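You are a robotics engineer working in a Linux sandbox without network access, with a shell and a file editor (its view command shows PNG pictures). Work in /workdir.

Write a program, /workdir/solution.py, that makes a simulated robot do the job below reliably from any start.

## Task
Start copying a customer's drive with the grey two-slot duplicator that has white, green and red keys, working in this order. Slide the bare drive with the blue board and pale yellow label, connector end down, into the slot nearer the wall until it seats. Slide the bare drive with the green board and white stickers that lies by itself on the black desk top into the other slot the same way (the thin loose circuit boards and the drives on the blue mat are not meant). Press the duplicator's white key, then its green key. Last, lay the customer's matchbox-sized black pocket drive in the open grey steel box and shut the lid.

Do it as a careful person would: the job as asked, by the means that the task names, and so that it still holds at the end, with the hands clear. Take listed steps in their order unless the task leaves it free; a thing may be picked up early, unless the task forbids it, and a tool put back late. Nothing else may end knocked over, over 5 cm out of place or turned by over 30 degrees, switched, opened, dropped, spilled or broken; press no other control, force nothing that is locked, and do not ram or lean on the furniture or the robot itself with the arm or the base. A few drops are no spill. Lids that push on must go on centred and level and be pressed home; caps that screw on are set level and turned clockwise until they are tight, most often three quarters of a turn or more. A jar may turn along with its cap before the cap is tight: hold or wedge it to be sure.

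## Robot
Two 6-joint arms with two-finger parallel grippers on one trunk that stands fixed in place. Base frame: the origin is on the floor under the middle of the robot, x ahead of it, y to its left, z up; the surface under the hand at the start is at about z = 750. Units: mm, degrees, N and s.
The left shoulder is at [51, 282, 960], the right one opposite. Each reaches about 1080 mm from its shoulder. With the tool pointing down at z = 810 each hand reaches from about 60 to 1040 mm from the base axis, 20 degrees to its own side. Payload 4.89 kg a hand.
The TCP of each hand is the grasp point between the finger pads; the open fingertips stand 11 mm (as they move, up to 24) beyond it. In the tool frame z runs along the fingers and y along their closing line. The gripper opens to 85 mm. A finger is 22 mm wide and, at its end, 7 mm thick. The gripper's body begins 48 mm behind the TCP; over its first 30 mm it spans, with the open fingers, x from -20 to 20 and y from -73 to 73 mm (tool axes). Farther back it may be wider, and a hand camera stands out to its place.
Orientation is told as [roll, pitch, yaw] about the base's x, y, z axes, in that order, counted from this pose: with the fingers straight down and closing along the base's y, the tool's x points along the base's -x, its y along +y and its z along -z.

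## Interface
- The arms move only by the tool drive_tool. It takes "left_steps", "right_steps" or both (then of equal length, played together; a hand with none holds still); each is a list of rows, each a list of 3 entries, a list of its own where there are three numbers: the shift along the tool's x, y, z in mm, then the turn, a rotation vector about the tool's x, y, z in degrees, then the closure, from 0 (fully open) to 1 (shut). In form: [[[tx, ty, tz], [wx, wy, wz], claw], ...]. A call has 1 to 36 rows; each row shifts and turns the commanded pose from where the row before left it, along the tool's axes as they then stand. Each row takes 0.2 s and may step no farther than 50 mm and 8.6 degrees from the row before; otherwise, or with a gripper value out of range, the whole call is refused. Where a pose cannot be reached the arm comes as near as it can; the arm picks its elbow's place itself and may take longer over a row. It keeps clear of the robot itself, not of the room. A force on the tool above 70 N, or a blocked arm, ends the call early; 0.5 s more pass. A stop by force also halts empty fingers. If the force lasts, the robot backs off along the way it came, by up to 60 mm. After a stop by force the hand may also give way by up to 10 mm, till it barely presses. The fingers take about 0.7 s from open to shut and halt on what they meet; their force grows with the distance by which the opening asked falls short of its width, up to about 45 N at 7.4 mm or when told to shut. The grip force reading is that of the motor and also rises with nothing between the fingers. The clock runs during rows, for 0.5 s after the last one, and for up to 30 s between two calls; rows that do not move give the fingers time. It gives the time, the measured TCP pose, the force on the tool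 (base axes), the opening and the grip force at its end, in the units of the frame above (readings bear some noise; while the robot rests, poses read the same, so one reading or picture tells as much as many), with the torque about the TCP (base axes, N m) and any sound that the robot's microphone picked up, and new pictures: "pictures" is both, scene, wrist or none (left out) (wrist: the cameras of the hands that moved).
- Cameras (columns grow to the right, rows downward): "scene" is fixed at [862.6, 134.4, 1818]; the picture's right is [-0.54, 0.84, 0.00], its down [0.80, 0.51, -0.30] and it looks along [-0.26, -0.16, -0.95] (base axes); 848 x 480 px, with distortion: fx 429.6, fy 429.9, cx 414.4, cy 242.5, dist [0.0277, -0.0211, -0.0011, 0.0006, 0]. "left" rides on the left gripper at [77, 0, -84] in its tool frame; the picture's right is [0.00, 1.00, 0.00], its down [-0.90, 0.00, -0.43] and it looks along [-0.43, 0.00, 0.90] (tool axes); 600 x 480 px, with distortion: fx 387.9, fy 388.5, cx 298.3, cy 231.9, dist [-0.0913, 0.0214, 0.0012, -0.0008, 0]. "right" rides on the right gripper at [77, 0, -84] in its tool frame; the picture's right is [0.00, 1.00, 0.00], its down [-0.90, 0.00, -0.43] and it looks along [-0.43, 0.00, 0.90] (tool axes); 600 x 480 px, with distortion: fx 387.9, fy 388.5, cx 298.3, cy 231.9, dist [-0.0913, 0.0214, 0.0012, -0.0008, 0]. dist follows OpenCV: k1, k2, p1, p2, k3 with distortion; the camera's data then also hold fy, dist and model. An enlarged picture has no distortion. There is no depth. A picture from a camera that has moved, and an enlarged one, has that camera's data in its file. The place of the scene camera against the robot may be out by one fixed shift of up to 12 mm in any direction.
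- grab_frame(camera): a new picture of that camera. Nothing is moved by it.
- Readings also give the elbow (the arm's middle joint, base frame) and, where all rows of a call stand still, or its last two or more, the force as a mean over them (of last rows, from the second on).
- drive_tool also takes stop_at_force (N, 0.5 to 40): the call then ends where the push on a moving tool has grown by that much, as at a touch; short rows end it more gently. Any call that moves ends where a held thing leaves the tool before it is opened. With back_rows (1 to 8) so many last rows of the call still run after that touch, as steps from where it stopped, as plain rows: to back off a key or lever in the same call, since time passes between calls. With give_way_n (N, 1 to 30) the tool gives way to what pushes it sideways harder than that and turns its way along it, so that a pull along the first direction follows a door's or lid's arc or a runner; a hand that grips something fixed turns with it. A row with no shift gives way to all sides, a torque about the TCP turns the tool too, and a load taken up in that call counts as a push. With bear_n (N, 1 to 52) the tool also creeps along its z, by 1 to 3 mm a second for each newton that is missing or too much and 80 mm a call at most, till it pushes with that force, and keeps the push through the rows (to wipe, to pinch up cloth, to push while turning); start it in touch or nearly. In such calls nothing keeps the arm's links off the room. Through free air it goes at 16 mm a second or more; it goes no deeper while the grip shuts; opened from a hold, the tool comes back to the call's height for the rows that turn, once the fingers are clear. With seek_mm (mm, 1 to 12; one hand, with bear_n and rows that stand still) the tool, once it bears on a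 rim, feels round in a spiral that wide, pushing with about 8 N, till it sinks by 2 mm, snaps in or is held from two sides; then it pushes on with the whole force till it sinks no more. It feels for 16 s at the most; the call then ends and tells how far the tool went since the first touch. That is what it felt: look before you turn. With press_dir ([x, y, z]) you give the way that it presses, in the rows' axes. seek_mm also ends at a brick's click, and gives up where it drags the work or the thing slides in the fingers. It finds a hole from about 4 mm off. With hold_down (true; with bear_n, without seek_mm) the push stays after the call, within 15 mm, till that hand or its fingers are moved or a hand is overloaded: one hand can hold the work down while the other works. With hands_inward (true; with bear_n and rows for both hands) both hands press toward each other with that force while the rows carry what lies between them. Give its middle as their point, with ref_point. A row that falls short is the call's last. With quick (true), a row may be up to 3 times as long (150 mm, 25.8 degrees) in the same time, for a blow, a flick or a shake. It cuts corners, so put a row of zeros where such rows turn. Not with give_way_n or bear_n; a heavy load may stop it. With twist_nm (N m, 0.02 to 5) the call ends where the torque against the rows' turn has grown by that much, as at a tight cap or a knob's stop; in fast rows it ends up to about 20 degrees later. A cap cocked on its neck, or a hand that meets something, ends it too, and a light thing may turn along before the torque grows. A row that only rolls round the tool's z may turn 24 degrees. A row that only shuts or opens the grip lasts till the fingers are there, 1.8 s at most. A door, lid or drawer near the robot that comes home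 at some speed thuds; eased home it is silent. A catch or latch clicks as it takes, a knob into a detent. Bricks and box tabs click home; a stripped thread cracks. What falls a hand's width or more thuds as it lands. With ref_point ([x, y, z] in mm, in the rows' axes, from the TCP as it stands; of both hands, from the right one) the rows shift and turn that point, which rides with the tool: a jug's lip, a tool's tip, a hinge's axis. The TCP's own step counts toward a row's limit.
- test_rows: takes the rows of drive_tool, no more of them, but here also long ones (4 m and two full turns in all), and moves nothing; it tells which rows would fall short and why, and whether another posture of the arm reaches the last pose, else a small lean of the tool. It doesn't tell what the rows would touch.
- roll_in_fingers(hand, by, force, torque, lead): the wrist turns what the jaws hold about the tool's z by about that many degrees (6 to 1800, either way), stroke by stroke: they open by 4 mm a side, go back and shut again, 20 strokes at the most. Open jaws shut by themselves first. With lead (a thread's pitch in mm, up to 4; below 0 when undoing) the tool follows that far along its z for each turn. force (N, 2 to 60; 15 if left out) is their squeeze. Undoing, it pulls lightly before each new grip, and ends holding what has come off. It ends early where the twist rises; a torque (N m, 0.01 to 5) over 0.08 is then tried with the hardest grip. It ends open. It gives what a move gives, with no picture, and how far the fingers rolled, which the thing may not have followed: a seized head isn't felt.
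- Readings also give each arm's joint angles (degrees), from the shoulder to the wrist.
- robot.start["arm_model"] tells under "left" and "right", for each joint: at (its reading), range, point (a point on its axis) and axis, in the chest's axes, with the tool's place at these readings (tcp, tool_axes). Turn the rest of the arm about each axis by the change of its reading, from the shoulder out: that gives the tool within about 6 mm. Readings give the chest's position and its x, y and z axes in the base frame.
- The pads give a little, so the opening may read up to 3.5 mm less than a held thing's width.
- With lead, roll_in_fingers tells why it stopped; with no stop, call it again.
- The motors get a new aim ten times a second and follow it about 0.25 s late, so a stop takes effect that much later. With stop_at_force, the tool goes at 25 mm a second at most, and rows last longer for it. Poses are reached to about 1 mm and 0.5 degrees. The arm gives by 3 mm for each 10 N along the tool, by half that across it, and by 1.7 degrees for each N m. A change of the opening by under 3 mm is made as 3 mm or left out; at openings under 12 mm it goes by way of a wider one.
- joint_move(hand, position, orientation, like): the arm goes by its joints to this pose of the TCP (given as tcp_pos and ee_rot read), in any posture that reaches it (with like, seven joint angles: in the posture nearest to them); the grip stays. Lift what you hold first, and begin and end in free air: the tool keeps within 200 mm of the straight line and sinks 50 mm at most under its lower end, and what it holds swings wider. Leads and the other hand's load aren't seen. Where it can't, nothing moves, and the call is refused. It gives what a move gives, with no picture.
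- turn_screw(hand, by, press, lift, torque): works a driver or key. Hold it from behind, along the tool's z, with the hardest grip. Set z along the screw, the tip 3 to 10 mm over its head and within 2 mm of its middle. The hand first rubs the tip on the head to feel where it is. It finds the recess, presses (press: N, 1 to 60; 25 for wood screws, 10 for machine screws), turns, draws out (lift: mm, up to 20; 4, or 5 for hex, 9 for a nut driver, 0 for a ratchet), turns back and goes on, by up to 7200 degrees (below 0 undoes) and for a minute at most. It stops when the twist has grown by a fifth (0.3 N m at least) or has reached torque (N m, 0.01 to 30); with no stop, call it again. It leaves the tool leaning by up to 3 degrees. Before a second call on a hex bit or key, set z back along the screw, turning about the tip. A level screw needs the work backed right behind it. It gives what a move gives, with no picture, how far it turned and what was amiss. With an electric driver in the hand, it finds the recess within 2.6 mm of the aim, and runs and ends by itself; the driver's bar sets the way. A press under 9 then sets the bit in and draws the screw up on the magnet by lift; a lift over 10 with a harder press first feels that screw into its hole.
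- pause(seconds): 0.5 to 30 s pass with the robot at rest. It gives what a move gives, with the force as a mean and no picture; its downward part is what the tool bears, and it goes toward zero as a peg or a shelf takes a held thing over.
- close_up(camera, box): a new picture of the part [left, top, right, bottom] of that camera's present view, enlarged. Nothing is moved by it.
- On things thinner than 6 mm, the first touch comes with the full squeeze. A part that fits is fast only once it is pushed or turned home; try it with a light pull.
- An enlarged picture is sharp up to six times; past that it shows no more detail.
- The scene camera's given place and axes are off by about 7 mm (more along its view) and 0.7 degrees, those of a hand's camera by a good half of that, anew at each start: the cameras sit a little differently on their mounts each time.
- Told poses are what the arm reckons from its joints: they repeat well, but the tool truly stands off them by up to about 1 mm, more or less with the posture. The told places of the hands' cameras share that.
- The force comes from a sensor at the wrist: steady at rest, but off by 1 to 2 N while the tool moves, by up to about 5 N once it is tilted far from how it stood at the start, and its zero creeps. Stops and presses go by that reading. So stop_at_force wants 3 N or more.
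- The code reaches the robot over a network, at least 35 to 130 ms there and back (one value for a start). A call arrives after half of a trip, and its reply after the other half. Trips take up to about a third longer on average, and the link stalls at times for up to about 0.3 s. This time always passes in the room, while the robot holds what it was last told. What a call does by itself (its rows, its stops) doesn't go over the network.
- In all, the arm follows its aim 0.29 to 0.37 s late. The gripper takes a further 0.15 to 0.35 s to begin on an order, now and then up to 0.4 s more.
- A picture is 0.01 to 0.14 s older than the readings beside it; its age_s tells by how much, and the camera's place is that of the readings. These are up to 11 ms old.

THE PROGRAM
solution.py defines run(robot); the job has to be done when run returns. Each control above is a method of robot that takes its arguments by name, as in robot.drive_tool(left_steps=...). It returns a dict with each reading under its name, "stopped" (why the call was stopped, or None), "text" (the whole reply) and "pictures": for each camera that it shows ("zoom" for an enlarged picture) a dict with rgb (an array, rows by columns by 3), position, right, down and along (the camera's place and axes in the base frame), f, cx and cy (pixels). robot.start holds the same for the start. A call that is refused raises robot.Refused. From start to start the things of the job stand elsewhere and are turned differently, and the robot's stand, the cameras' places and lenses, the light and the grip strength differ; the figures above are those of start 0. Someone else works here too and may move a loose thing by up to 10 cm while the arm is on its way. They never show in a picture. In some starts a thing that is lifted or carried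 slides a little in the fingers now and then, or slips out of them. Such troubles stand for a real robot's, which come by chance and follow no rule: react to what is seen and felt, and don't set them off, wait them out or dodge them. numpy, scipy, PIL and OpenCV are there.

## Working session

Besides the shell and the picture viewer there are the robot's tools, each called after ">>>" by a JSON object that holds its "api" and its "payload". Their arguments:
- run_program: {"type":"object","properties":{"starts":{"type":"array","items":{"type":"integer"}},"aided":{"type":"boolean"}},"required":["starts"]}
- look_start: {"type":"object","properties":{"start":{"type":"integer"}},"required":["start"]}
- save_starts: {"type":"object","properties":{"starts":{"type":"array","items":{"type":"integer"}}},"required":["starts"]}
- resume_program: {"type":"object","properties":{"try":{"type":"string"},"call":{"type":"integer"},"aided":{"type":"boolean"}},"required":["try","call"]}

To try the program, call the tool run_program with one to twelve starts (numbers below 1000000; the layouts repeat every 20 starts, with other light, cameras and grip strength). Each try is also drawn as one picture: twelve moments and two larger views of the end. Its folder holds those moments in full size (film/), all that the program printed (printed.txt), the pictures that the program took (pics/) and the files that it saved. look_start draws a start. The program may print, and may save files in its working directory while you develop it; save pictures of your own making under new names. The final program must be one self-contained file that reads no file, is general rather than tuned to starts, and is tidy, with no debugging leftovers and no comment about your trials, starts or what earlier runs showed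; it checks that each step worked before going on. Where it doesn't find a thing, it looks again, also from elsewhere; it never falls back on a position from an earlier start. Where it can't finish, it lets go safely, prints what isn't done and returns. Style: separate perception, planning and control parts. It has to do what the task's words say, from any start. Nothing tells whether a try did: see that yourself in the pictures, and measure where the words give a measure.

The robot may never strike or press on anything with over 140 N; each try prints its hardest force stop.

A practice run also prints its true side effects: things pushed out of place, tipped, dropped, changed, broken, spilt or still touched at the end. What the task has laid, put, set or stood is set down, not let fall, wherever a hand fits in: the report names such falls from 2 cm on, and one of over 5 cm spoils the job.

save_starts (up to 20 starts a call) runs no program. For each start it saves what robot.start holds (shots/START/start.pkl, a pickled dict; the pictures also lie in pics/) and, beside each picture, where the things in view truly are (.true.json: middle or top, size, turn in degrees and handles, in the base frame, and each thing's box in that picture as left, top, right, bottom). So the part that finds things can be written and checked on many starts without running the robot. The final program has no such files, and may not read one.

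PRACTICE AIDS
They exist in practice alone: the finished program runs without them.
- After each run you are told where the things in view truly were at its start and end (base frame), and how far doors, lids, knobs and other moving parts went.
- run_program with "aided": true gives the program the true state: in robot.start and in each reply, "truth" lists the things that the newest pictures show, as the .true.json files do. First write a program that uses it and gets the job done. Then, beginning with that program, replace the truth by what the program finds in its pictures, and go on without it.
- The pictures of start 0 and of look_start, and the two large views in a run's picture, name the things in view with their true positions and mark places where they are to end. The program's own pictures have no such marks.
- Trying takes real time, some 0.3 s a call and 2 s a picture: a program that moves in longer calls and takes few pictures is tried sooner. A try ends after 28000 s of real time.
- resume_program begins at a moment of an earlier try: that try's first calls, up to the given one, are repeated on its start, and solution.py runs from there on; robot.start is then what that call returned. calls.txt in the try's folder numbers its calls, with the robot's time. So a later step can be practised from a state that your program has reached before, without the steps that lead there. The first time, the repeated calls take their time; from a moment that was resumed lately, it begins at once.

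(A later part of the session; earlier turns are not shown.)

```bash
cd /workdir && cat src/f_hand.py src/d_see.py
```

```text
# ======================================================================================
# Control
# ======================================================================================

class Setback(Exception):
    """Something did not go as planned; the step can be tried anew."""


class NoWay(Setback):
    """The hand lacks the reach or the room for what was planned."""


class HemmedIn(Setback):
    """The fingers met something before they were in place."""


class Desk:
    """What is known of the things on the desk."""

    def __init__(self):
        self.last_seen = {}
        self.left_at = {}  # For the things that have been handled: where they left the fingers.

    def __getitem__(self, shape):
        return self.last_seen[shape]

    @property
    def duplicator(self):
        """The duplicator's pose at its true height rather than at the height at which it appeared."""
        return laid_flat(DUPLICATOR, self[DUPLICATOR])

    def note(self, shape, pose):
        """Only a thing that has been handled can be anything but flat on the desk."""
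        flat = shape not in self.left_at or lies_flat(shape, pose)
        self.last_seen[shape] = laid_flat(shape, pose) if flat else pose

    def relocate_duplicator(self, pose):
        """Note that the duplicator has moved, and with it what stands in it."""
        change = pose @ np.linalg.inv(self.duplicator)
        self.last_seen = {shape: change @ old if old[2, 3] > pose[2, 3] - 5 else old
                          for shape, old in self.last_seen.items()}

    def obstacles(self, apart_from=None):
        return [part for shape, pose in self.last_seen.items() if shape is not apart_from
                for part in obstacles_of(shape, pose)]


class Hand:
    """One arm with its gripper and camera."""
    ROWS_PER_CALL = 36
    SQUEEZE = 10.0  # Enough for the full grip, while the fingers cannot snap shut on something that slips out.

    def __init__(self, robot, side, desk):
        self.robot, self.side, self.desk = robot, side, desk
        self.outward = 1 if side == "left" else -1
        self.reading = robot.start
        self.asked_gap = min(self.gap, FULL_GAP)
        self.mount = np.zeros(6)
        self.load = self.load_width = None
        self.trail = []  # The poses since the load was gripped.
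        self.dead_ends = []  # The poses at which the arm met something, or from which it could not go on.

    @property
    def pose(self):
        pose = shift(*self.reading[f"{self.side}_tcp_pos"])
        pose[:3, :3] = Rotation.from_euler("xyz", self.reading[f"{self.side}_ee_rot"], degrees=True).as_matrix()
        return pose @ POINTING_DOWN

    @property
    def gap(self):
        return self.reading[f"{self.side}_finger_gap"]

    # Moving

    def steps(self, poses):
        steps = [step_between(start, end) for start, end in zip(poses, poses[1:])]
        closure = float(1 - self.asked_gap / FULL_GAP)
        return {f"{self.side}_steps": [[step[:3].tolist(), step[3:].tolist(), closure] for step in steps]}

    def passed(self, poses):
        """Those of the poses that the hand has come through."""
        return poses[:np.argmin([np.hypot(*apart(self.pose, pose)) for pose in poses]) + 1]

    def play(self, poses, **options):
        """Run through the poses. Tells whether the hand met something; raises if its load slips."""
        while len(poses) > 1:
            part = poses[:self.ROWS_PER_CALL + 1]
            self.reading = self.robot.drive_tool(**self.steps(part), **options)
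            stop, passed = self.reading["stopped"] or "", self.passed(part)
            if self.load:
                self.trail += passed[1:]
                if "left the tool" in stop or abs(self.gap - self.load_width) > 5:
                    self.give_up_load()
            if "left the tool" in stop:  # Empty fingers that spring back from the desk feel like that too.
                poses = course(self.pose, poses[min(len(passed), len(poses) - 1):], 45.0, 8.2)
            elif stop or "leant on" in self.reading["text"]:
                return True
            else:
                poses = poses[self.ROWS_PER_CALL:]
        return False

    def give_up_load(self):
        """Get the fingers clear of a load that has slipped. If they have caught it anew, they set it down first."""
        load, self.load = self.load, None
        self.desk.left_at[load.shape] = (self.trail[-3:][0] @ load.pose)[:2, 3]  # The arm stops two rows late.
        self.hold_still(4)
        if self.gap > self.asked_gap + 3:
            self.feel(at_height(self.pose, DESK), force=6)
        self.let_go()
        raise Setback(f"the {load.shape.name} slipped out of the fingers")

    def hold_still(self, rows, **options):
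        self.play([self.pose] * (rows + 1), **options)

    def move(self, *goals, stride=40.0, long_way=False):
        """Go through free air, more slowly with a load. If the arm does not get there, it goes back."""
        stride, angle = (min(stride, 25.0), 6.0) if self.load else (stride, 8.0)
        poses = course(self.pose, goals, stride, angle, long_way)
        if self.play(poses) or apart(self.pose, goals[-1])[0] > 8:
            self.dead_ends.append(self.pose)
            self.play(course(self.pose, self.passed(poses)[::-1], stride + 1, angle + 0.5))
            raise Setback(f"the {self.side} arm did not get through")

    def feel(self, *goals, force, stride=5.0):
        """Go until the push on the tool has grown by force, and tell whether it did."""
        return self.play(course(self.pose, goals, stride, 2.0), stop_at_force=force)

    def reaches(self, goals, long_way=False):
        try:
            answer = self.robot.test_rows(**self.steps(course(self.pose, goals, 400.0, 60.0, long_way)))
        except self.robot.Refused:
            return False
        return "every row is in reach" in answer

    def set_out(self, plans, upto=None):
        """Go through the goals, up to a given one, of the first plan that has room and is in reach; give that plan."""
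        room = Room(self.desk.obstacles(), self.outward, self.gap, self.load)
        dead_ends = [end for end in self.dead_ends if not is_near(end, self.pose, 40, 15)]
        for plan in plans:
            for long_way in (False, True) if room.lets_pass([self.pose, *plan.goals]) else ():
                poses = course(self.pose, plan.goals, 15.0, 10.0, long_way)
                if (room.lets_pass(poses) and not any(is_near(pose, end, 20, 8) for end in dead_ends for pose in poses)
                        and self.reaches([*plan.goals, *plan.further], long_way)):
                    self.move(*plan.goals[:upto], long_way=long_way)
                    return plan
        raise NoWay(f"the {self.side} hand has no way to its goal")

    def go_to_any(self, poses):
        self.set_out(Plan([pose]) for pose in poses)

    def rise(self, height=TRAVEL_HEIGHT):
        """Go straight up; toward the robot or back along the fingers as well if that cannot be done."""
        if self.pose[2, 3] < height - 5:
            above = at_height(self.pose, height)
            try:
                self.go_to_any([above, shift(-100) @ above, at_height(self.pose @ shift(z=-150), height)])
            except NoWay:
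                self.feel(above, force=10)

    def park(self):
        self.rise()
        self.go_to_any(shift(420, 420 * self.outward, height) @ tool_axes() for height in (1120, 1060))

    # Looking

    def look(self):
        self.hold_still(1, pictures="wrist")
        return self.view()

    def view(self):
        """The picture just taken, with the fingers left out."""
        view = View(self.reading["pictures"][self.side], self.mount)
        for body in finger_bodies(self.gap):
            view.hide(carry(self.pose, body))
        return view

    def calibrate(self):
        """Look at the desk from several sides to learn how the camera really sits on the hand."""
        views = []
        for back in (0, 70):
            for x, y, yaw, tilt, roll in CALIBRATION_LOOKS:
                post = overlook((x - back, y * self.outward, DESK), tool_axes(yaw * self.outward, tilt, roll))
                with suppress(NoWay):
                    self.go_to_any([post])
                    views.append(self.look())
            mount = calibrate_mount(views)
            if mount is not None:
                self.mount = mount
                return
        raise Setback(f"the {self.side} camera could not be calibrated")

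    def survey(self, place, yaw=None, height=TRAVEL_HEIGHT):
        """A view of a place on the desk: aslant toward a yaw, or else as steep as is handy."""
        self.rise()
        tilt = np.interp(place[0], [350, 600, 800, 1050], [-15, 0, 0, 18]) if yaw is None else 18
        posts = (overlook((*place, DESK), tool_axes(yaw or 0, tilt + more), height) for more in (0, 12, -12, 24))
        self.set_out(Plan([at_height(post, TRAVEL_HEIGHT), post]) for post in posts)
        return self.look()

    def see_load(self, view):
        """Note how the held drive sits in the fingers, and leave it out of the view."""
        shape = self.load.shape
        pose = locate_drive_near(view, shape, slipped_poses(self.pose, self.load))
        if pose is None:
            raise Setback(f"the {shape.name} does not sit in the fingers as it should")
        self.load = Load(shape, np.linalg.inv(self.pose) @ pose)
        view.hide(carry(pose, 1.03 * shape.corners))

    # Handling things

    def open_to(self, gap):
        self.load, self.asked_gap = None, gap
        self.hold_still(3)

    def touch_down(self, goal, early=5.0):
        """Sink until the tool touches about at the goal."""
        if self.feel(raised(goal, early + 3), force=6):
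            raise HemmedIn(f"something is in the way of the {self.side} hand")
        if not self.feel(raised(goal, -10), force=4, stride=1.0):
            raise Setback(f"the {self.side} hand did not touch where it should")

    def grip(self, shape, grip):
        """Bring the open fingers to both sides of a thing and shut them. Beside a flat one they feel for the desk."""
        pose = self.desk[shape]
        shut = grasp(shape, pose, grip, shape.width)
        if lies_flat(shape, pose):
            self.touch_down(grasp(shape, pose, grip, self.gap))
            above = self.pose[2, 3] - grasp(shape, pose, grip, self.gap)[2, 3]
            if above > 7:  # More than a cloth under the thing explains.
                raise HemmedIn(f"the fingers did not get down beside the {shape.name}")
            self.move(raised(shut, above + 3))
            self.move(raised(shut, above + 0.7))
        elif self.feel(shut @ shift(z=-45), shut @ shift(z=-1.5), force=5, stride=3.0):
            self.move(self.pose @ shift(z=-30), stride=10.0)
            raise HemmedIn(f"the fingers did not get in beside the {shape.name}")
        self.asked_gap = shape.width - self.SQUEEZE
        self.hold_still(5)
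        caught = self.gap
        if abs(caught - shape.width) > 4:
            self.let_go()
            raise Setback(f"the fingers closed to {caught:.0f} mm, not on the {shape.name}")
        self.load, self.load_width, self.trail = Load(shape, np.linalg.inv(self.pose) @ pose), caught, [self.pose]
        self.desk.left_at[shape] = self.desk.last_seen.pop(shape)[:2, 3]

    def let_go(self):
        """Open just wide enough and draw back along the fingers."""
        if self.load:
            shape, pose = self.load.shape, self.pose @ self.load.pose
            self.desk.left_at[shape] = pose[:2, 3]
            self.desk.note(shape, pose)
        self.open_to(min(max(self.gap, self.asked_gap + self.SQUEEZE) + 14, FULL_GAP))
        self.move(self.pose @ shift(z=-45), stride=10.0)

    def set_down(self, pose):
        """Lower the load to this pose, and let go once it bears there."""
        self.touch_down(holding(self.load, pose), early=12.0)
        self.let_go()

    def put_back(self):
        """Take the load back the way it came, a little higher in case it has slid, and set it down where it was."""
        origin = self.trail[0]
        self.move(*(raised(pose, 15) for pose in self.trail[::-1]))
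        self.feel(origin, raised(origin, -6), force=10, stride=2.0)
        self.let_go()

    def drag(self, touch, end):
        """Set the fingertips lightly on a thing and slide it along."""
        self.touch_down(touch, early=45.0)
        self.hold_still(6, bear_n=6)
        self.play(course(self.pose, [at_height(end, self.pose[2, 3])], 3.0, 2.0), bear_n=6)
        self.move(raised(self.pose, 30), stride=10.0)


def is_off_the_mat(view, shape, pose):
    """Whether the ground round a thing lacks the strong colour of the blue mat."""
    ring, _ = edge_samples(oblong(*(np.outer(shape.half + 12, [-1, 1]).ravel())))
    colours = view.colours(view.project(carry(level([*pose[:2, 3], DESK], yaw_of(pose)), ring))[None])[0]
    return np.median(np.hypot(colours[:, 1], colours[:, 2])) < 27


def confirm(view, shape, guess, freedom=ON_DESK, expected=False):
    """The thing's pose close to the guess, with a score; the pose is None if the thing is not there.

    Less proof is asked where the thing is expected, since such views are close, slanted and partly hidden.
    """
    face, over = shape.face_toward(view, guess)
    rough = fit(view, face.edges, guess @ over, freedom, reach=5.0)
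    result = fit(view, face.edges, rough.pose, freedom, reach=2.0)
    alike = likeness(view, face, result.pose)
    proof = min(alike / face.least_likeness, result.shown / face.LEAST_SHOWN)
    sure = proof > (0.7 if expected else 1) and result.support > 0.45 and result.shown > 0.25
    return (result.pose @ over if sure else None), alike * result.support * result.shown


def surest(found):
    """The pose with the best score among those that were confirmed, or None."""
    found = [(pose, score) for pose, score in found if pose is not None]
    return max(found, key=lambda entry: entry[1])[0] if found else None


def bottom_of(shape, pose):
    return carry(pose, shape.corners)[:, 2].min()


def lies_flat(shape, pose):
    return carry(pose, shape.corners)[:, 2].max() < DESK + shape.height + 4


def laid_flat(shape, pose):
    """The pose made level on the desk, with the same face up."""
    lying = level([*pose[:2, 3], DESK + shape.height], yaw_of(pose))
    return lying if pose[2, 2] > 0 else lying @ shape.over


def locate(view, shape, middle, radius, freedom=ON_DESK, expected=False):
    """The pose of a thing where it lies face up on the desk within radius of the middle, or None."""
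    guesses = best_distinct(view, matches(view, shape, shift(*middle, DESK + shape.height), radius), 20)
    guesses += [guess @ turn(z=180) for guess in guesses[:2]]
    pose = surest(confirm(view, shape, guess, freedom, expected) for guess in guesses
                  if is_off_the_mat(view, shape, guess))
    return None if pose is None else laid_flat(shape, pose)


def settled(view, shape, pose):
    """The pose turned onto its lowest side, and moved along the line of sight until it rests on the desk."""
    upward = max([*pose[:3, :3].T, *-pose[:3, :3].T], key=lambda axis: axis[2])
    resting = pose @ turn(*swing_between(upward @ pose[:3, :3], pose[2, :3]))
    sight = (pose - view.pose)[:3, 3]
    return shift(*sight * (DESK - bottom_of(shape, resting)) / sight[2]) @ resting


def confirm_fallen(view, shape, guess, expected=False):
    """Like confirm, for a thing that may rest squarely on any side or lean. A plain face does not show a lean."""
    face, over = shape.face_toward(view, guess)
    resting = settled(view, face, guess @ over)
    freedom = np.ravel(np.reshape(ON_DESK, (2, 3)) @ np.abs(resting[:3, :3]))
    pose, score = confirm(view, shape, resting @ over, freedom, expected)
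    found = [(pose, score * (1 + 15 / shape.length))]  # The smaller the face, the less a lean can be trusted.
    if not isinstance(face, PlainShape):
        found.append(confirm(view, shape, guess, ANYHOW, expected))
    return max(found, key=lambda entry: entry[1] * (entry[0] is not None))


def locate_fallen(view, shape, middle, radius):
    """The pose of a thing that may lie, lean or stand in any way near the middle, or None."""
    def may_rest(pose):
        return pose[0, 3] > DESK_EDGE and -20 < bottom_of(shape, pose) - DESK < DUPLICATOR.height + 20

    def search(face, over, planes, reach, coarseness, count):
        hits = sorted((hit for plane in planes for hit in matches(view, face, plane, reach, coarseness)),
                      key=lambda hit: -hit[0])
        for hit in best_distinct(view, (hit for hit in hits[:600] if may_rest(hit[1])), count):
            yield from (confirm_fallen(view, shape, guess @ over) for guess in (hit, likeliest_near(view, face, hit))
                        if may_rest(guess) and is_off_the_mat(view, shape, guess))

    centre = shift(*middle, DESK + 30)
    slopes = [np.eye(4)] + [turn(z=heading) @ turn(y=tilt) for tilt in (35, 65, 90) for heading in range(0, 360, 45)]
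    slanted = [centre @ slope @ shift(z=offset) for slope in slopes for offset in (-90, -55, -20, 15, 50, 85)
               if unit((view.pose - centre)[:3, 3]) @ slope[:3, 2] > 0.5]
    stages = [([shift(*middle, ground + shape.height)], radius, 1, 6) for ground in (DESK, DESK + DUPLICATOR.height)]
    for stage in (*stages, (slanted, shape.length + 50, 2, 12)):
        for face, over in ((shape, np.eye(4)), (shape.back, shape.over)):
            pose = surest(search(face, over, *stage))
            if pose is not None:
                return pose
    return None


def locate_drive_near(view, shape, guesses):
    """The pose of a drive that is held or stands in a slot, starting from the most fitting guess, or None."""
    face, over = shape.face_toward(view, guesses[0])
    guess = max(guesses, key=lambda pose: likeness(view, face, pose @ over))
    return confirm(view, shape, guess, (6, 4, 5, 1.5, 6, 1.5), expected=True)[0]


def has_moved(view, shape, pose):
    """Whether enough of a thing's place is in view to tell that its edges are no longer there."""
    result = fit(view, shape.edges, pose, ON_DESK, reach=4.0)
    return result.shown > 0.25 and (result.support < 0.45 or apart(result.pose, pose)[0] > 6)


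def holds_pocket_drive(view, box):
    """Whether something with sharp contrasts lies on the box's plain floor, clear of where the catch is mirrored."""
    lab = view.flatten(box @ shift(12, 0, BOX_FLOOR + 5), (44, 38), 0.5)
    return np.sum(steepness(lab, 1.5) > 0.05) > 400


def surroundings(view, box):
    """The brightness of the box and the desk round it, as a logarithm and in cells of 1 mm."""
    return cv2.GaussianBlur(np.log(view.flatten(box @ shift(z=-10), (110, 90), 1.0)[..., 0] + 8), (0, 0), 1.5)


def newly_at_walls(box, before, after):
    """A rough pose just inside or outside the box's walls at which two views of its surroundings differ, or None."""
    change = cv2.GaussianBlur(np.minimum(np.abs(after - before - np.median(after - before)), 0.2), (0, 0), 8)
    rings = joined_edges(plain_edges(outline((66, 65), (-85, 65), (-85, -65), (66, -65))),
                         plain_edges(oblong(-44, 52, -32, 32), closed=True))
    amounts = change[tuple(np.int32(rings.points[:, 1::-1] + np.array(change.shape) / 2).T)]
    best = np.argmax(amounts)
    pose = box @ level(rings.points[best], 90 * rings.directions[best, 1])
    return at_height(pose, DESK + 15) if amounts[best] > 0.08 else None


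def lid_angle(view, box):
    """How far the raised lid stands open, or None if it cannot be made out."""
    def strength(angle):
        shown, _, _, responses = edge_responses(view, LID_EDGES, box @ lid_pose(angle), 2)
        return np.mean(shown * np.minimum(responses.max(axis=1), 6))

    view.hide(carry(box, BOX.corners * [1.06, 1.08, 1]))  # The rim looks like a lid seen edge on.
    angle = max(np.arange(70, 120, 0.5), key=strength)
    return angle if strength(angle) > 1.8 else None


def word_pattern(lit):
    """The lit part of a mask, brought to one size and blurred, for comparing words."""
    left, top, width, height = cv2.boundingRect(lit)
    word = cv2.resize(np.float32(lit[top:top + height, left:left + width]), (140, 24), interpolation=cv2.INTER_AREA)
    word = cv2.GaussianBlur(word, (0, 0), 2.0)
    return unit((word - word.mean()).ravel())


def read_display(view, duplicator):
    """The first word on the duplicator's display, or None if it is none of the known ones."""
    lab = view.flatten(duplicator @ shift(-52, 0, -20) @ turn(y=90) @ turn(z=-90), (50, 11), 0.25)
    glow = lab[..., 0] - lab[..., 1]
    lit = np.uint8(glow > max(40, 0.65 * np.percentile(glow, 98)))
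    _, _, stats, _ = cv2.connectedComponentsWithStats(lit)
    letters = sorted((left, left + width, height) for left, _, width, height, _ in stats[1:] if height > 20)
    if not letters:
        return None
    ends = [end for (_, end, height), (start, _, _) in zip(letters, letters[1:]) if start - end > 0.3 * height]
    seen = word_pattern(lit[:, letters[0][0]:min([*ends, letters[-1][1]])].copy())
    scores = {word: seen @ word_pattern(cv2.putText(np.zeros((90, 400), np.uint8), word, (10, 70),
                                                    cv2.FONT_HERSHEY_SIMPLEX, 2, 1, 7))
              for word in ("STANDBY", "READY", "CLONING", "CLONED")}
    word = max(scores, key=scores.get)
    return word if scores[word] > 0.4 else None
```

```bash
cd /workdir && cat src/z_dev.py && sed -n 1,140p runs/037_start311/log.txt | cut -c1-220
```

```text
# ---- development logging (not part of the final program)
import pickle, traceback, sys, os, time, random
np.set_printoptions(precision=1, suppress=True, linewidth=220)
_LOG = open("log.txt", "w")
_S = dict(n=0, p=0, truth={}, pics=[], drop=None)
def _w(*a): print(*a, file=_LOG, flush=True)
def _stack():
    fr = sys._getframe(); names = []; hand = None
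    while fr:
        if isinstance(fr.f_locals.get("self"), Hand) and hand is None: hand = fr.f_locals["self"]
        if fr.f_code.co_name not in ("_stack", "call", "call1", "play", "hold_still", "run", "_run", "<lambda>", "wrap", "<module>", "_run_code", "achieve", "go_to_any", "_run_module_as_main"): names.append(fr.f_code.co_name)
        fr = fr.f_back
    return names, hand
class _Robot:
    def __init__(s, r):
        s.r = r; s.start = r.start; s.Refused = r.Refused; s.note(r.start)
        if "scene" not in s.start["pictures"]: s.start = dict(s.start, pictures=s.grab_frame(camera="scene")["pictures"])
    def note(s, r):
        for t in r.get("truth") or []: _S["truth"][t["name"] + ("" if "centre" in t else "_top")] = t
    def __getattr__(s, name):
        def call1(**kw):
            _S["n"] += 1
            r = getattr(s.r, name)(**kw); s.note(r)
            if r.get("pictures"): _S["p"] += 1
            if name == "drive_tool":
                k = "left" if "left_steps" in kw else "right"
                ex = [x for x in r["text"].split("\n") if not x.startswith(("left_", "right_", "chest", "t:", "stopped", "truth", "hardest", "stops so")) and "joints allow" not in x and "picture" not in x]
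                names, _ = _stack()
                if "look" not in names[:2] or r["stopped"]: _w(f"#{_S['n']} t{r['t']:.0f} {k[0]} {'<'.join(names[:3])} n{len(kw[k+'_steps'])}", np.array(r[k + "_tcp_pos"]), np.array(r[k + "_ee_rot"]), "F", np.array(r.get(k + "_mean force", r[k + "_ft_force"])),
                   "gap", r[k + "_finger_gap"], r[k + "_grip_force"], ("STOP " + r["stopped"][8:60]) if r["stopped"] else "", *[x[:90] for x in ex])
            elif name == "test_rows" and "every row is in reach" not in r: _w(f"#{_S['n']} test", r["text"][28:110])
            return r
        def call(**kw):
            d = _S["drop"]
            if d and name == "drive_tool":
                names, hand = _stack(); key = hand.side + "_steps"
                if hand.load and hand.load.shape is d[0] and d[1] in names[:3] and "look" not in names and len(kw[key]) >= d[3]:
                    _S["drop"] = _S["more"].pop(0) if _S.get("more") else None
                    k = max(1, int(d[2] * len(kw[key])) if d[2] > 0 else len(kw[key]) + d[2]); z = [0., 0., 0.]
                    k = min(k, 30); opened = max(0., 1 - (hand.gap + 7) / FULL_GAP)
                    later = [[a, b, opened] for a, b, _ in kw[key][k:k + 4]]; later += [[z, z, opened]] * (2 - len(later))
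                    _w("DROP", d[0].name, d[1], k, "of", len(kw[key]))
                    r = call1(**{key: kw[key][:k] + later + [[z, z, kw[key][0][2]]] * 1})
                    return dict(r, stopped="stopped: the held thing left the tool")
            return call1(**kw)
        return call
def _truth(shape):
    T = _S["truth"]
    try:
        if shape in (OLD_DRIVE, NEW_DRIVE):
            t = T["old customer drive" if shape is OLD_DRIVE else "new blank drive"]
            return level([*t["centre"][:2], 759.5], t["yaw"] - 90) if t["tilt"] < 3 and t["centre"][2] < 757 else (t["centre"], t["yaw"], t["tilt"])
        if shape is POCKET_DRIVE:
            t = T["small pocket drive"]; return level([*t["centre"][:2], t["centre"][2] + 5], t["yaw"] + 90) @ shift(-4) if t["tilt"] < 3 else (t["centre"], t["yaw"], t["tilt"])
        if shape is DUPLICATOR:
            t = T["duplicator's target bay_top"]; return level([*t["top"][:2], 808], t["yaw"] + 90) @ shift(6)
        if shape is BOX:
            t = T["steel drive box_top"]; return level([*t["top"][:2], 780.5], t["yaw"] + 90) @ shift(-7)
    except KeyError: return None
_confirm = confirm
def confirm(view, shape, guess, freedom=ON_DESK, expected=False):
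    pose, score = _confirm(view, shape, guess, freedom, expected)
    if pose is not None or sys._getframe(1).f_code.co_name not in ("<genexpr>", "search", "confirm_fallen") or expected and sys._getframe(1).f_code.co_name == "confirm_fallen":
        face, over = shape.face_toward(view, guess)
        f = fit(view, face.edges, fit(view, face.edges, guess @ over, freedom, 5.).pose, freedom, 2.); T = _truth(shape); P = f.pose @ over
        _w("   ", f"p{_S['p']}", face.name, "OK" if pose is not None else "NO", f"like {likeness(view, face, f.pose):.2f} sup {f.support:.2f} shown {f.shown:.2f}",
           *(("err", step_between(T, P)) if isinstance(T, np.ndarray) else ("mid", carry(P, (0, 0, -4.75)), "X", P[:3, 0] * 57.3, "Z", P[:3, 2] * 57.3, "true", T)))
        _S["pics"].append((_S["p"], face.name, guess, f.pose, np.packbits(view.clear), view.pose))
    return pose, score
def _logged(name):
    f = globals()[name]
    def wrap(*a, **k):
        r = f(*a, **k); _w("    ", name, "->", r); return r
    globals()[name] = wrap
for _n in ("calibrate_mount", "lid_angle", "read_display", "holds_pocket_drive", "has_moved", "is_hidden"): _logged(_n)
_nb = newly_at_walls
def newly_at_walls(*a):
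    r = _nb(*a); _w("     newly_at_walls", None if r is None else r[:3, 3], _S["truth"].get("small pocket drive")); return r
_see_load = Hand.see_load
def see_load(self, view):
    before = self.load.pose; _see_load(self, view); _w("     slid", step_between(before, self.load.pose))
Hand.see_load = see_load
_survey = Hand.survey
def survey(self, place, *a):
    v = _survey(self, place, *a); _S.setdefault("surveys", []).append((_S["p"], np.array(place), np.packbits(v.clear), v.pose, dict(_S["truth"]))); return v
Hand.survey = survey
_take = Hand.grip
def _grip(self, shape, grip):
    _w("    ", shape.name, grip); return _take(self, shape, grip)
Hand.grip = _grip
_print = print
def print(*a, **k):
    _print(*a, **k)
    if "file" not in k: _w("PRINT", *a)
_run = run
def run(robot):
    try: _run(_Robot(robot))
    except Exception: _w(traceback.format_exc()); _print(traceback.format_exc()[-600:])
    pickle.dump(_S["pics"], open("fits.pkl", "wb")); pickle.dump(_S.get("surveys", []), open("surveys.pkl", "wb"))
#2 t2 r move<set_out<park n7 [ 419.8 -419.5 1119.5] [ 0.2 -0.2  0. ] F [-0.2  0.8 -0.3] gap 85.1 0.1 
#4 t4 l move<set_out<park n7 [ 419.4  419.5 1120.1] [-0.3 -0.1  0. ] F [ 0.4 -0.8  0. ] gap 85.1 0.0 
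    p1 duplicator OK like 0.92 sup 0.96 shown 1.00 err [ 0.8  8.3  6.1  0.1 -0.   0.3]
    p1 blue drive OK like 0.91 sup 0.98 shown 1.00 err [ 0.3  6.8 13.2  0.  -0.   0.2]
    p1 pocket drive OK like 0.70 sup 0.81 shown 1.00 err [ 1.9  5.1 -1.7  0.   0.   0.3]
    p2 green drive OK like 0.94 sup 0.76 shown 1.00 err [-0.2  6.6  9.6  0.   0.   0.3]
    p3 steel box OK like 0.61 sup 0.79 shown 1.00 err [-7.6  0.   1.9 -0.1  0.7  0.6]
    p3 steel box OK like 0.56 sup 0.70 shown 0.95 err [  -7.1    0.5    3.7   -0.2    0.1 -179.4]
    p3 steel box OK like 0.46 sup 0.51 shown 1.00 err [ 6.2 -0.7 -0.7 -0.   0.   0.6]
    p3 steel box OK like 0.56 sup 0.70 shown 0.95 err [  -7.1    0.5    3.7   -0.2    0.1 -179.4]
    p3 steel box OK like 0.61 sup 0.79 shown 1.00 err [-7.6  0.   1.9 -0.1  0.7  0.6]
#9 t61 l move<set_out<calibrate n9 [517.9 130.2 998.7] [0.2 0.1 0. ] F [ 0.   0.6 -0.1] gap 85.1 0.0 
#12 t64 l move<set_out<calibrate n6 [ 687.8  -19.3 1000.2] [0.1 0.1 0. ] F [ 0.1 -0.4 -0.3] gap 85.1 0.0 
#15 t66 l move<set_out<calibrate n3 [ 597.1   40.3 1000.2] [ -0.1 -22.    0. ] F [ 0.4 -1.2 -0.4] gap 85.1 0.0 
#18 t70 l move<set_out<calibrate n9 [665.2  21.4 999.5] [  0.3  11.9 -55. ] F [ 0.2 -0.5  0. ] gap 85.1 0.1 
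#21 t74 l move<set_out<calibrate n14 [ 642.5   94.5 1000.4] [   0.1   21.5 -165. ] F [ 0.  -0.7 -0.2] gap 85.1 0.1 
#24 t77 l move<set_out<calibrate n3 [ 670.    -2.  1000.2] [  -0.2   44.9 -165. ] F [ 0.  -1.  -0.1] gap 85.1 0.0 
     calibrate_mount -> [-1.8  2.5  1.3 -0.  -0.2 -0.1]
#27 t86 l move<set_out<inspect_duplicator n24 [918.4   4.3 906.6] [  0.  -28.1  -5.1] F [ 0.2 -0.5  0.1] gap 85.1 0.0 
    p10 duplicator OK like 0.55 sup 0.53 shown 1.00 err [-0.2  8.4 -0.5  0.   0.1  0.2]
#30 t88 l move<set_out<rise n3 [918.2   4.1 999.5] [  0.  -28.1  -5.1] F [ 0.3 -0.5 -0.9] gap 85.1 0.2 
#32 t90 l move<set_out<survey n6 [ 749.3    5.5 1000.7] [ 0.2 -3.9  0.2] F [ 0.1 -0.5 -0.6] gap 85.1 0.1 
    p11 blue drive OK like 0.92 sup 0.87 shown 1.00 err [-0.1 -0.6 -0.4 -0.   0.1 -0.1]
     is_hidden -> False
#34 t95 l open_to<take<fetch_drive n3 [ 749.4    5.6 1000.7] [ 0.3 -3.8  0.2] F [ 0.1 -0.5 -0.6] gap 81.2 0.0 
#35 test row 4, 5, 6, 7, 8, 9, 10, 11, 12, 13 (row 4: joint 6 at its end (1 is at the shoul
#37 t101 l move<set_out<take n24 [822.6  -0.9 875.2] [   0.6   34.8 -179.6] F [ 0.5 -1.2 -0.2] gap 81.2 0.0 
    p12 blue drive OK like 0.88 sup 0.93 shown 1.00 err [-0.1 -0.4  0.   0.   0.   0. ]
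#39 t103 l move<take<fetch_drive n2 [835.7  -0.2 801.2] [ -0.4  34.8 179.9] F [-0.4 -1.  -0.1] gap 81.2 0.1 
    p13 blue drive OK like 0.76 sup 0.93 shown 1.00 err [ 0.1 -0.4 -0.2 -0.  -0.   0. ]
     blue drive Grip(tilt=35, roll=180, from_back=False)
#41 t106 l feel<touch_down<grip n6 [841.3  -0.3 774.2] [ -0.4  34.9 179.9] F [-0.2 -0.7  0.1] gap 81.2 0.0 
#42 t109 l feel<touch_down<grip n18 [840.9  -0.2 766. ] [   0.2   35.3 -179.8] F [ 0.7 -0.5  0.9] gap 81.6 0.1 STOP in row 13 (left hand): the force on the tool changed
#43 t110 l move<grip<_grip n1 [838.9   0.3 772.5] [  0.2  34.8 179.7] F [ 0.6 -0.8 -0.3] gap 81.2 0.1 
#44 t111 l move<grip<_grip n1 [838.9  -0.9 770.4] [   0.2   34.8 -179.8] F [ 0.5 -1.  -0.5] gap 81.2 0.0 
#45 t113 l grip<_grip<take n5 [838.7  -0.8 770.4] [   0.2   35.3 -179.8] F [ 0.1 -0.7 -0.2] gap 69.5 25.8 
#46 t114 l move<take<fetch_drive n2 [838.5  -0.8 781.5] [   0.3   35.2 -179.8] F [ 0.4 -0.8 -2. ] gap 69.5 26.2 
#47 test row 5 (row 5: joint 3 at its end (1 is at the shoulder); short by 3.0 mm and 14.0 
#48 test row 4, 5, 6 (row 4: joint 3 at its end (1 is at the shoulder); short by 2.0 mm and
#49 test row 4, 5, 6, 7 (row 4: joint 3 at its end (1 is at the shoulder); short by 3.0 mm 
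#50 test row 1, 2, 3, 4, 9, 10, 11, 12 (row 1: joint 6 at its end (1 is at the shoulder); s
PRINT Setback while trying to seat the blue drive in the far slot: the left hand has no way to its goal
#51 t116 l move<put_back<free_hands n3 [839.   -0.7 786. ] [ -0.3  35.3 179.9] F [ 0.3 -1.  -1. ] gap 69.5 26.7 
#52 t119 l feel<put_back<free_hands n11 [838.9  -0.6 770.6] [   0.2   35.3 -179.8] F [ 0.3 -0.9  0.4] gap 69.5 26.2 STOP in row 11 (left hand): the force on the tool changed
#53 t121 l open_to<let_go<put_back n3 [838.8  -0.6 770.6] [   0.2   35.3 -179.8] F [ 0.6 -0.8 -0.3] gap 84.0 0.0 
#54 t123 l move<let_go<put_back n5 [812.7  -0.7 807.2] [   0.2   35.3 -179.8] F [ 0.4 -0.9 -0.7] gap 84.0 0.0 
#56 t125 l move<set_out<rise n5 [ 812.8   -0.7 1000.4] [   0.2   35.3 -179.8] F [-0.5 -0.4 -0.5] gap 84.0 0.0 
#58 t130 l move<set_out<inspect_duplicator n25 [917.8   5.7 904.9] [  0.1 -27.9  -4.8] F [ 0.  -0.6  0. ] gap 84.0 0.0 
    p14 duplicator OK like 0.54 sup 0.50 shown 1.00 err [ 0.2  8.6 -0.8 -0.   0.   0.2]
    p14 blue drive NO like 0.33 sup 0.14 shown 0.68 err [ 139.4   -0.5   92.6 -123.2    4.9  126.2]
    p14 blue drive NO like 0.33 sup 0.11 shown 0.57 err [ 173.    -4.6   76.  -121.1    5.1  128.3]
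#61 t133 l move<set_out<rise n3 [917.1   5.8 999.8] [  0.1 -27.9  -4.8] F [ 0.6 -0.5 -0.1] gap 84.0 0.0 
#63 t135 l move<set_out<survey n6 [749.2  -1.2 999.5] [-0.3 -3.9  0.4] F [ 0.5 -0.2 -0.1] gap 84.0 0.0 
    p15 blue drive OK like 0.92 sup 0.85 shown 1.00 err [ 0.  -0.9 -0.3 -0.   0.1 -0. ]
    p15 blue drive OK like 0.92 sup 0.86 shown 1.00 err [-0.1 -0.9  0.1 -0.8  0.4 -0.1]
    p15 blue drive OK like 0.92 sup 0.85 shown 1.00 err [ 0.  -0.9 -0.3 -0.   0.1 -0. ]
    p15 blue drive OK like 0.92 sup 0.86 shown 1.00 err [-0.1 -0.9  0.1 -0.8  0.4 -0.1]
     is_hidden -> False
#65 t141 l open_to<take<fetch_drive n3 [749.3  -1.2 999.6] [-0.3 -3.8  0.4] F [ 0.3 -0.3 -0.1] gap 81.2 0.1 
#66 test row 4, 5, 6, 7, 8, 9, 10, 11, 12, 13 (row 4: joint 6 at its end (1 is at the shoul
#68 t147 l move<set_out<take n25 [822.8  -0.8 874.9] [ -0.3  35.  179.5] F [-0.2 -0.6  0.3] gap 81.2 0.1 
    p16 blue drive OK like 0.88 sup 0.93 shown 1.00 err [-0.  -0.8  0.2 -0.   0.   0. ]
    p16 blue drive OK like 0.88 sup 0.94 shown 1.00 err [ 0.  -0.8  0.3 -0.3  0.4  0. ]
#70 t149 l move<take<fetch_drive n2 [835.7  -1.2 802.3] [   0.3   34.9 -179.6] F [ 0.4 -1.   0.1] gap 81.2 0.0 
    p17 blue drive OK like 0.75 sup 0.94 shown 1.00 err [ 0.2 -0.5 -0.1 -0.  -0.   0. ]
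    p17 blue drive OK like 0.74 sup 0.94 shown 1.00 err [ 0.2 -0.5 -0.1 -0.1 -0.4  0. ]
     blue drive Grip(tilt=35, roll=180, from_back=False)
#72 t152 l feel<touch_down<grip n6 [842.4  -0.5 775.2] [ -0.3  34.9 179.5] F [-0.2 -0.9 -0.2] gap 81.2 0.0 
#73 t156 l feel<touch_down<grip n19 [841.2  -0.3 766.2] [  -0.1   35.4 -179.8] F [ 0.6 -0.8  1. ] gap 81.2 0.2 STOP in row 13 (left hand): the force on the tool changed
#74 t156 l move<grip<_grip n1 [839.3  -0.1 771.9] [  0.4  34.8 179.9] F [ 0.6 -0.5 -0.7] gap 81.2 0.1 
#75 t157 l move<grip<_grip n1 [839.   -0.5 770.5] [  -0.2   34.9 -179.9] F [ 0.3 -0.5 -0.2] gap 81.2 0.0 
#76 t160 l grip<_grip<take n5 [839.   -0.6 770.6] [  -0.1   34.9 -179.9] F [ 0.1 -0.8  0. ] gap 69.5 26.9 
#77 t161 l move<take<fetch_drive n2 [839.   -1.4 781.9] [  -0.2   34.9 -179.9] F [ 0.2 -1.  -1.6] gap 69.5 26.9 
#79 t168 l move<set_out<swing_drive n31 [825.8  13.4 827.3] [-0.4 -0.4 -4.9] F [ 0.   0.2 -1. ] gap 69.5 26.6 
    p18 blue drive OK like 0.68 sup 0.85 shown 0.92 mid [826.7  12.9 808.1] X [-46.9   4.1 -32.6] Z [-32.5   2.6  47.1] true ([827.0, 13.0, 808.0], -95.0, 35)
     slid [-0.9 -0.1 -0.3 -0.3 -0.5 -0.1]
#81 t173 l move<fetch_drive<load_drive n16 [1013.5   -2.5  883.4] [ -0.2 -55.5  -5. ] F [ 0.3 -1.4 -1.6] gap 69.5 26.7 
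    p19 blue drive OK like 0.75 sup 0.81 shown 0.92 mid [1030.7   -3.8  873.3] X [  0.1   0.  -57.3] Z [-57.1   5.1  -0.1] true ([1030.0, -4.0, 873.0], -95.0, 90)
     slid [-0.4 -0.2 -0.9  0.2  0.2  0.1]
    p19 duplicator NO like 0.45 sup 0.66 shown 0.66 err [ 0.6  9.4 -0.4  0.  -0.   0.2]
PRINT Setback while trying to seat the blue drive in the far slot: the duplicator is no longer where it was
#83 t181 l move<put_back<free_hands n36 [832.3   3.6 833.6] [  0.1  10.6 -60. ] F [-0.2 -0.4 -0.6] gap 69.5 26.3  left hand out of reach, approached as far as the arm can: row 27 (row 27: joint 3 at its e
#84 t184 l move<put_back<free_hands n14 [835.    0.5 795.1] [  11.4   29.6 -117.9] F [-0.7 -0.7 -0.3] gap 69.5 27.1 
#85 t188 l move<put_back<free_hands n36 [833.1   3.6 831.6] [  0.3  12.3 -69.2] F [-0.4 -0.1 -1. ] gap 69.5 26.8  left hand out of reach, approached as far as the arm can: row 13 (row 13: joint 3 at its e
#86 t189 l move<put_back<free_hands n4 [834.7  -2.9 810.5] [  0.8  12.  -69.2] F [-1.1 -0.3 -0.6] gap 69.5 26.7  left hand out of reach, approached as far as the arm can: row 2 (row 2: joint 3 at its end
#87 t191 l feel<free_hands n13 [833.7  -2.8 773.4] [  0.8  12.3 -69.2] F [-0.6  0.  -0.1] gap 69.5 26.7 STOP in row 11 (left hand): the force on the tool changed
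#88 t193 l open_to<let_go<free_hands n3 [834.5  -3.1 772.9] [  0.4  11.9 -69.2] F [-0.7 -0.5  0.3] gap 84.0 0.1 
#89 t195 l move<let_go<free_hands n5 [834.9  -7.  799.4] [  0.6  11.7 -69.2] F [-0.5 -0.4  0.2] gap 84.0 0.0  left hand out of reach, approached as far as the arm can: row 4 (row 4: joint 3 at its end
#90 t196 l move<let_go<free_hands n4 [834.3  -3.6 773.5] [  0.6  11.8 -69.2] F [-0.7 -0.5  0.4] gap 84.0 0.1 
#91 test row 1 (row 1: joint 3 at its end (1 is at the shoulder); short by 66.0 mm and 0.0 
#93 t198 l move<set_out<rise n5 [734.4  -4.1 904. ] [  0.7  11.7 -69.2] F [-0.7  0.   0.2] gap 84.0 0.0 
#95 t201 l move<set_out<inspect_duplicator n11 [918.2   5.1 905. ] [  0.  -27.6  -4.6] F [-0.6 -0.2 -0.7] gap 84.0 0.1 
    p20 duplicator OK like 0.54 sup 0.53 shown 1.00 err [-0.1  8.9 -0.6 -0.   0.   0.2]
    p20 blue drive NO like 0.34 sup 0.15 shown 0.68 err [ -58.3 -145.1   92.7  -49.1   77.6   50.1]
    p20 blue drive NO like 0.34 sup 0.12 shown 0.59 err [ -74.2 -175.    76.3  -47.1   75.3   51.5]
#98 t204 l move<set_out<rise n3 [ 918.2    4.9 1000.5] [  0.  -27.6  -4.7] F [ 0.  -0.1 -0.8] gap 84.0 0.0 
#100 t206 l move<set_out<survey n6 [738.1   1.9 999.3] [ 0.1 -2.5 -0.2] F [-0.1 -0.2 -0.5] gap 84.0 0.1 
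    p21 blue drive OK like 0.93 sup 0.98 shown 1.00 err [-0.2  0.8  0.  -0.   0.  -0.2]
    p21 blue drive OK like 0.93 sup 0.98 shown 1.00 err [-0.3  0.7 -0.2 -0.2  0.1 -0.2]
    p21 blue drive OK like 0.93 sup 0.98 shown 1.00 err [-0.2  0.8  0.  -0.   0.  -0.2]
    p21 blue drive OK like 0.93 sup 0.98 shown 1.00 err [-0.3  0.7 -0.2 -0.2  0.1 -0.2]
    p21 blue drive OK like 0.93 sup 0.98 shown 1.00 err [-0.2  0.8  0.  -0.   0.  -0.2]
    p21 blue drive OK like 0.93 sup 0.98 shown 1.00 err [-0.3  0.7 -0.2 -0.2  0.1 -0.2]
     is_hidden -> False
#102 t212 l open_to<take<fetch_drive n3 [738.3   1.8 999. ] [ 0.1 -2.4 -0.2] F [ 0.  -0.4 -0.9] gap 81.2 0.1 
#103 test row 1, 2, 3, 4, 5, 6, 7, 8, 9 (row 1: joint 3 at its end (1 is at the shoulder); s
#104 test row 3, 4, 5, 6, 7, 8, 9, 10, 11, 12 (row 3: joint 3 at its end (1 is at the should
#105 test row 1, 2, 3, 4, 5, 6, 7, 8, 9 (row 1: joint 3 at its end (1 is at the shoulder); s
#106 test row 3, 4, 5, 6, 7, 8, 9, 10, 11, 12 (row 3: joint 3 at its end (1 is at the should
#107 test row 1, 2, 3, 4, 5, 6, 8, 9, 10, 11, 12, 13, 14 (row 1: joint 3 at its end (1 is at
#108 test row 3, 4, 5, 6, 7, 8, 9, 10, 11 (row 3: joint 3 at its end (1 is at the shoulder);
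#109 test row 1, 2, 3, 4, 5, 6, 8, 9, 10, 11, 12, 13, 14 (row 1: joint 3 at its end (1 is at
#110 test row 3, 4, 5, 6, 7, 8, 9, 10, 11 (row 3: joint 3 at its end (1 is at the shoulder);
#111 test row 1, 2, 3, 4, 5, 6, 7, 8, 9 (row 1: joint 3 at its end (1 is at the shoulder); s
#112 test row 2, 3, 4, 5, 6, 7, 8, 9, 10, 11, 12 (row 2: joint 3 at its end (1 is at the sho
#113 test row 1, 2, 3, 4, 5, 6, 7, 8, 9 (row 1: joint 3 at its end (1 is at the shoulder); s
#114 test row 2, 3, 4, 5, 6, 7, 8, 9, 10, 11, 12 (row 2: joint 3 at its end (1 is at the sho
#115 test row 1, 2, 3, 4, 5, 6, 8, 9, 10, 11, 12, 13, 14 (row 1: joint 3 at its end (1 is at
#116 test row 2, 3, 4, 5, 6, 7, 8, 9, 10, 11 (row 2: joint 3 at its end (1 is at the shoulde
#117 test row 1, 2, 3, 4, 5, 6, 8, 9, 10, 11, 12, 13, 14 (row 1: joint 3 at its end (1 is at
#118 test row 2, 3, 4, 5, 6, 7, 8, 9, 10, 11 (row 2: joint 3 at its end (1 is at the shoulde
#119 t215 l open_to<take<rearrange n3 [738.3   1.8 999. ] [ 0.1 -2.4 -0.2] F [ 0.1 -0.4 -0.9] gap 81.2 0.1 
#120 test row 2 (row 2: joint 3 at its end (1 is at the shoulder); short by 10.0 mm and 7.0 
#121 test row 5, 6, 7, 8, 9, 10, 11, 12, 13, 14, 15 (row 5: joint 6 at its end (1 is at the 
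#122 test row 2, 3 (row 2: joint 3 at its end (1 is at the shoulder); short by 34.0 mm and 3
#123 test row 4, 5, 6, 7, 8, 9, 10, 11, 12, 13, 14, 15 (row 4: joint 3 at its end (1 is at t
#124 test row 2, 7, 8, 9, 10, 11 (row 2: joint 3 at its end (1 is at the shoulder); short by
#125 test row 5, 6, 7, 8, 9, 10 (row 5: joint 6 at its end (1 is at the shoulder); short by 
#126 test row 2, 3, 7, 8, 9, 10, 11 (row 2: joint 3 at its end (1 is at the shoulder); short
#127 test row 4, 5, 6, 7, 8, 9, 10 (row 4: joint 3 at its end (1 is at the shoulder); short 
#129 t218 l move<set_out<take n10 [816.1  46.1 862.7] [ -0.1   0.  -69.1] F [-0.2 -0.1  0. ] gap 81.2 0.0 
    p22 blue drive OK like 0.91 sup 0.90 shown 1.00 err [ 0.3  0.5  0.8 -0.   0.1 -0.3]
    p22 blue drive OK like 0.91 sup 0.88 shown 1.00 err [ 0.2  0.5  0.7 -0.3  0.6 -0.3]
#131 t221 l move<take<rearrange n2 [827.   16.  794.4] [ -0.1   0.1 -69. ] F [ 0.1  0.3 -0.2] gap 81.2 0.0 
    p23 blue drive OK like 0.86 sup 0.83 shown 1.00 err [ 0.3  0.6  0.4  0.   0.2 -0.3]
    p23 blue drive OK like 0.86 sup 0.84 shown 1.00 err [ 0.2  0.6  0.3 -0.   0.5 -0.3]
     blue drive Grip(tilt=0, roll=180, from_back=False)
#133 t224 l feel<touch_down<grip n6 [832.6   2.  771.1] [  0.    0.  -69.5] F [ 0.2  0.5 -0.2] gap 81.2 0.1 
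#134 t227 l feel<touch_down<grip n19 [832.7   2.  762.4] [  0.    0.  -69.5] F [-0.2  0.2  1.5] gap 81.2 0.1 STOP in row 13 (left hand): the force on the tool changed
#135 t228 l move<grip<_grip n1 [831.5   2.  769. ] [  0.    0.  -69.5] F [-0.4 -0.3 -0.8] gap 81.2 0.1 
```

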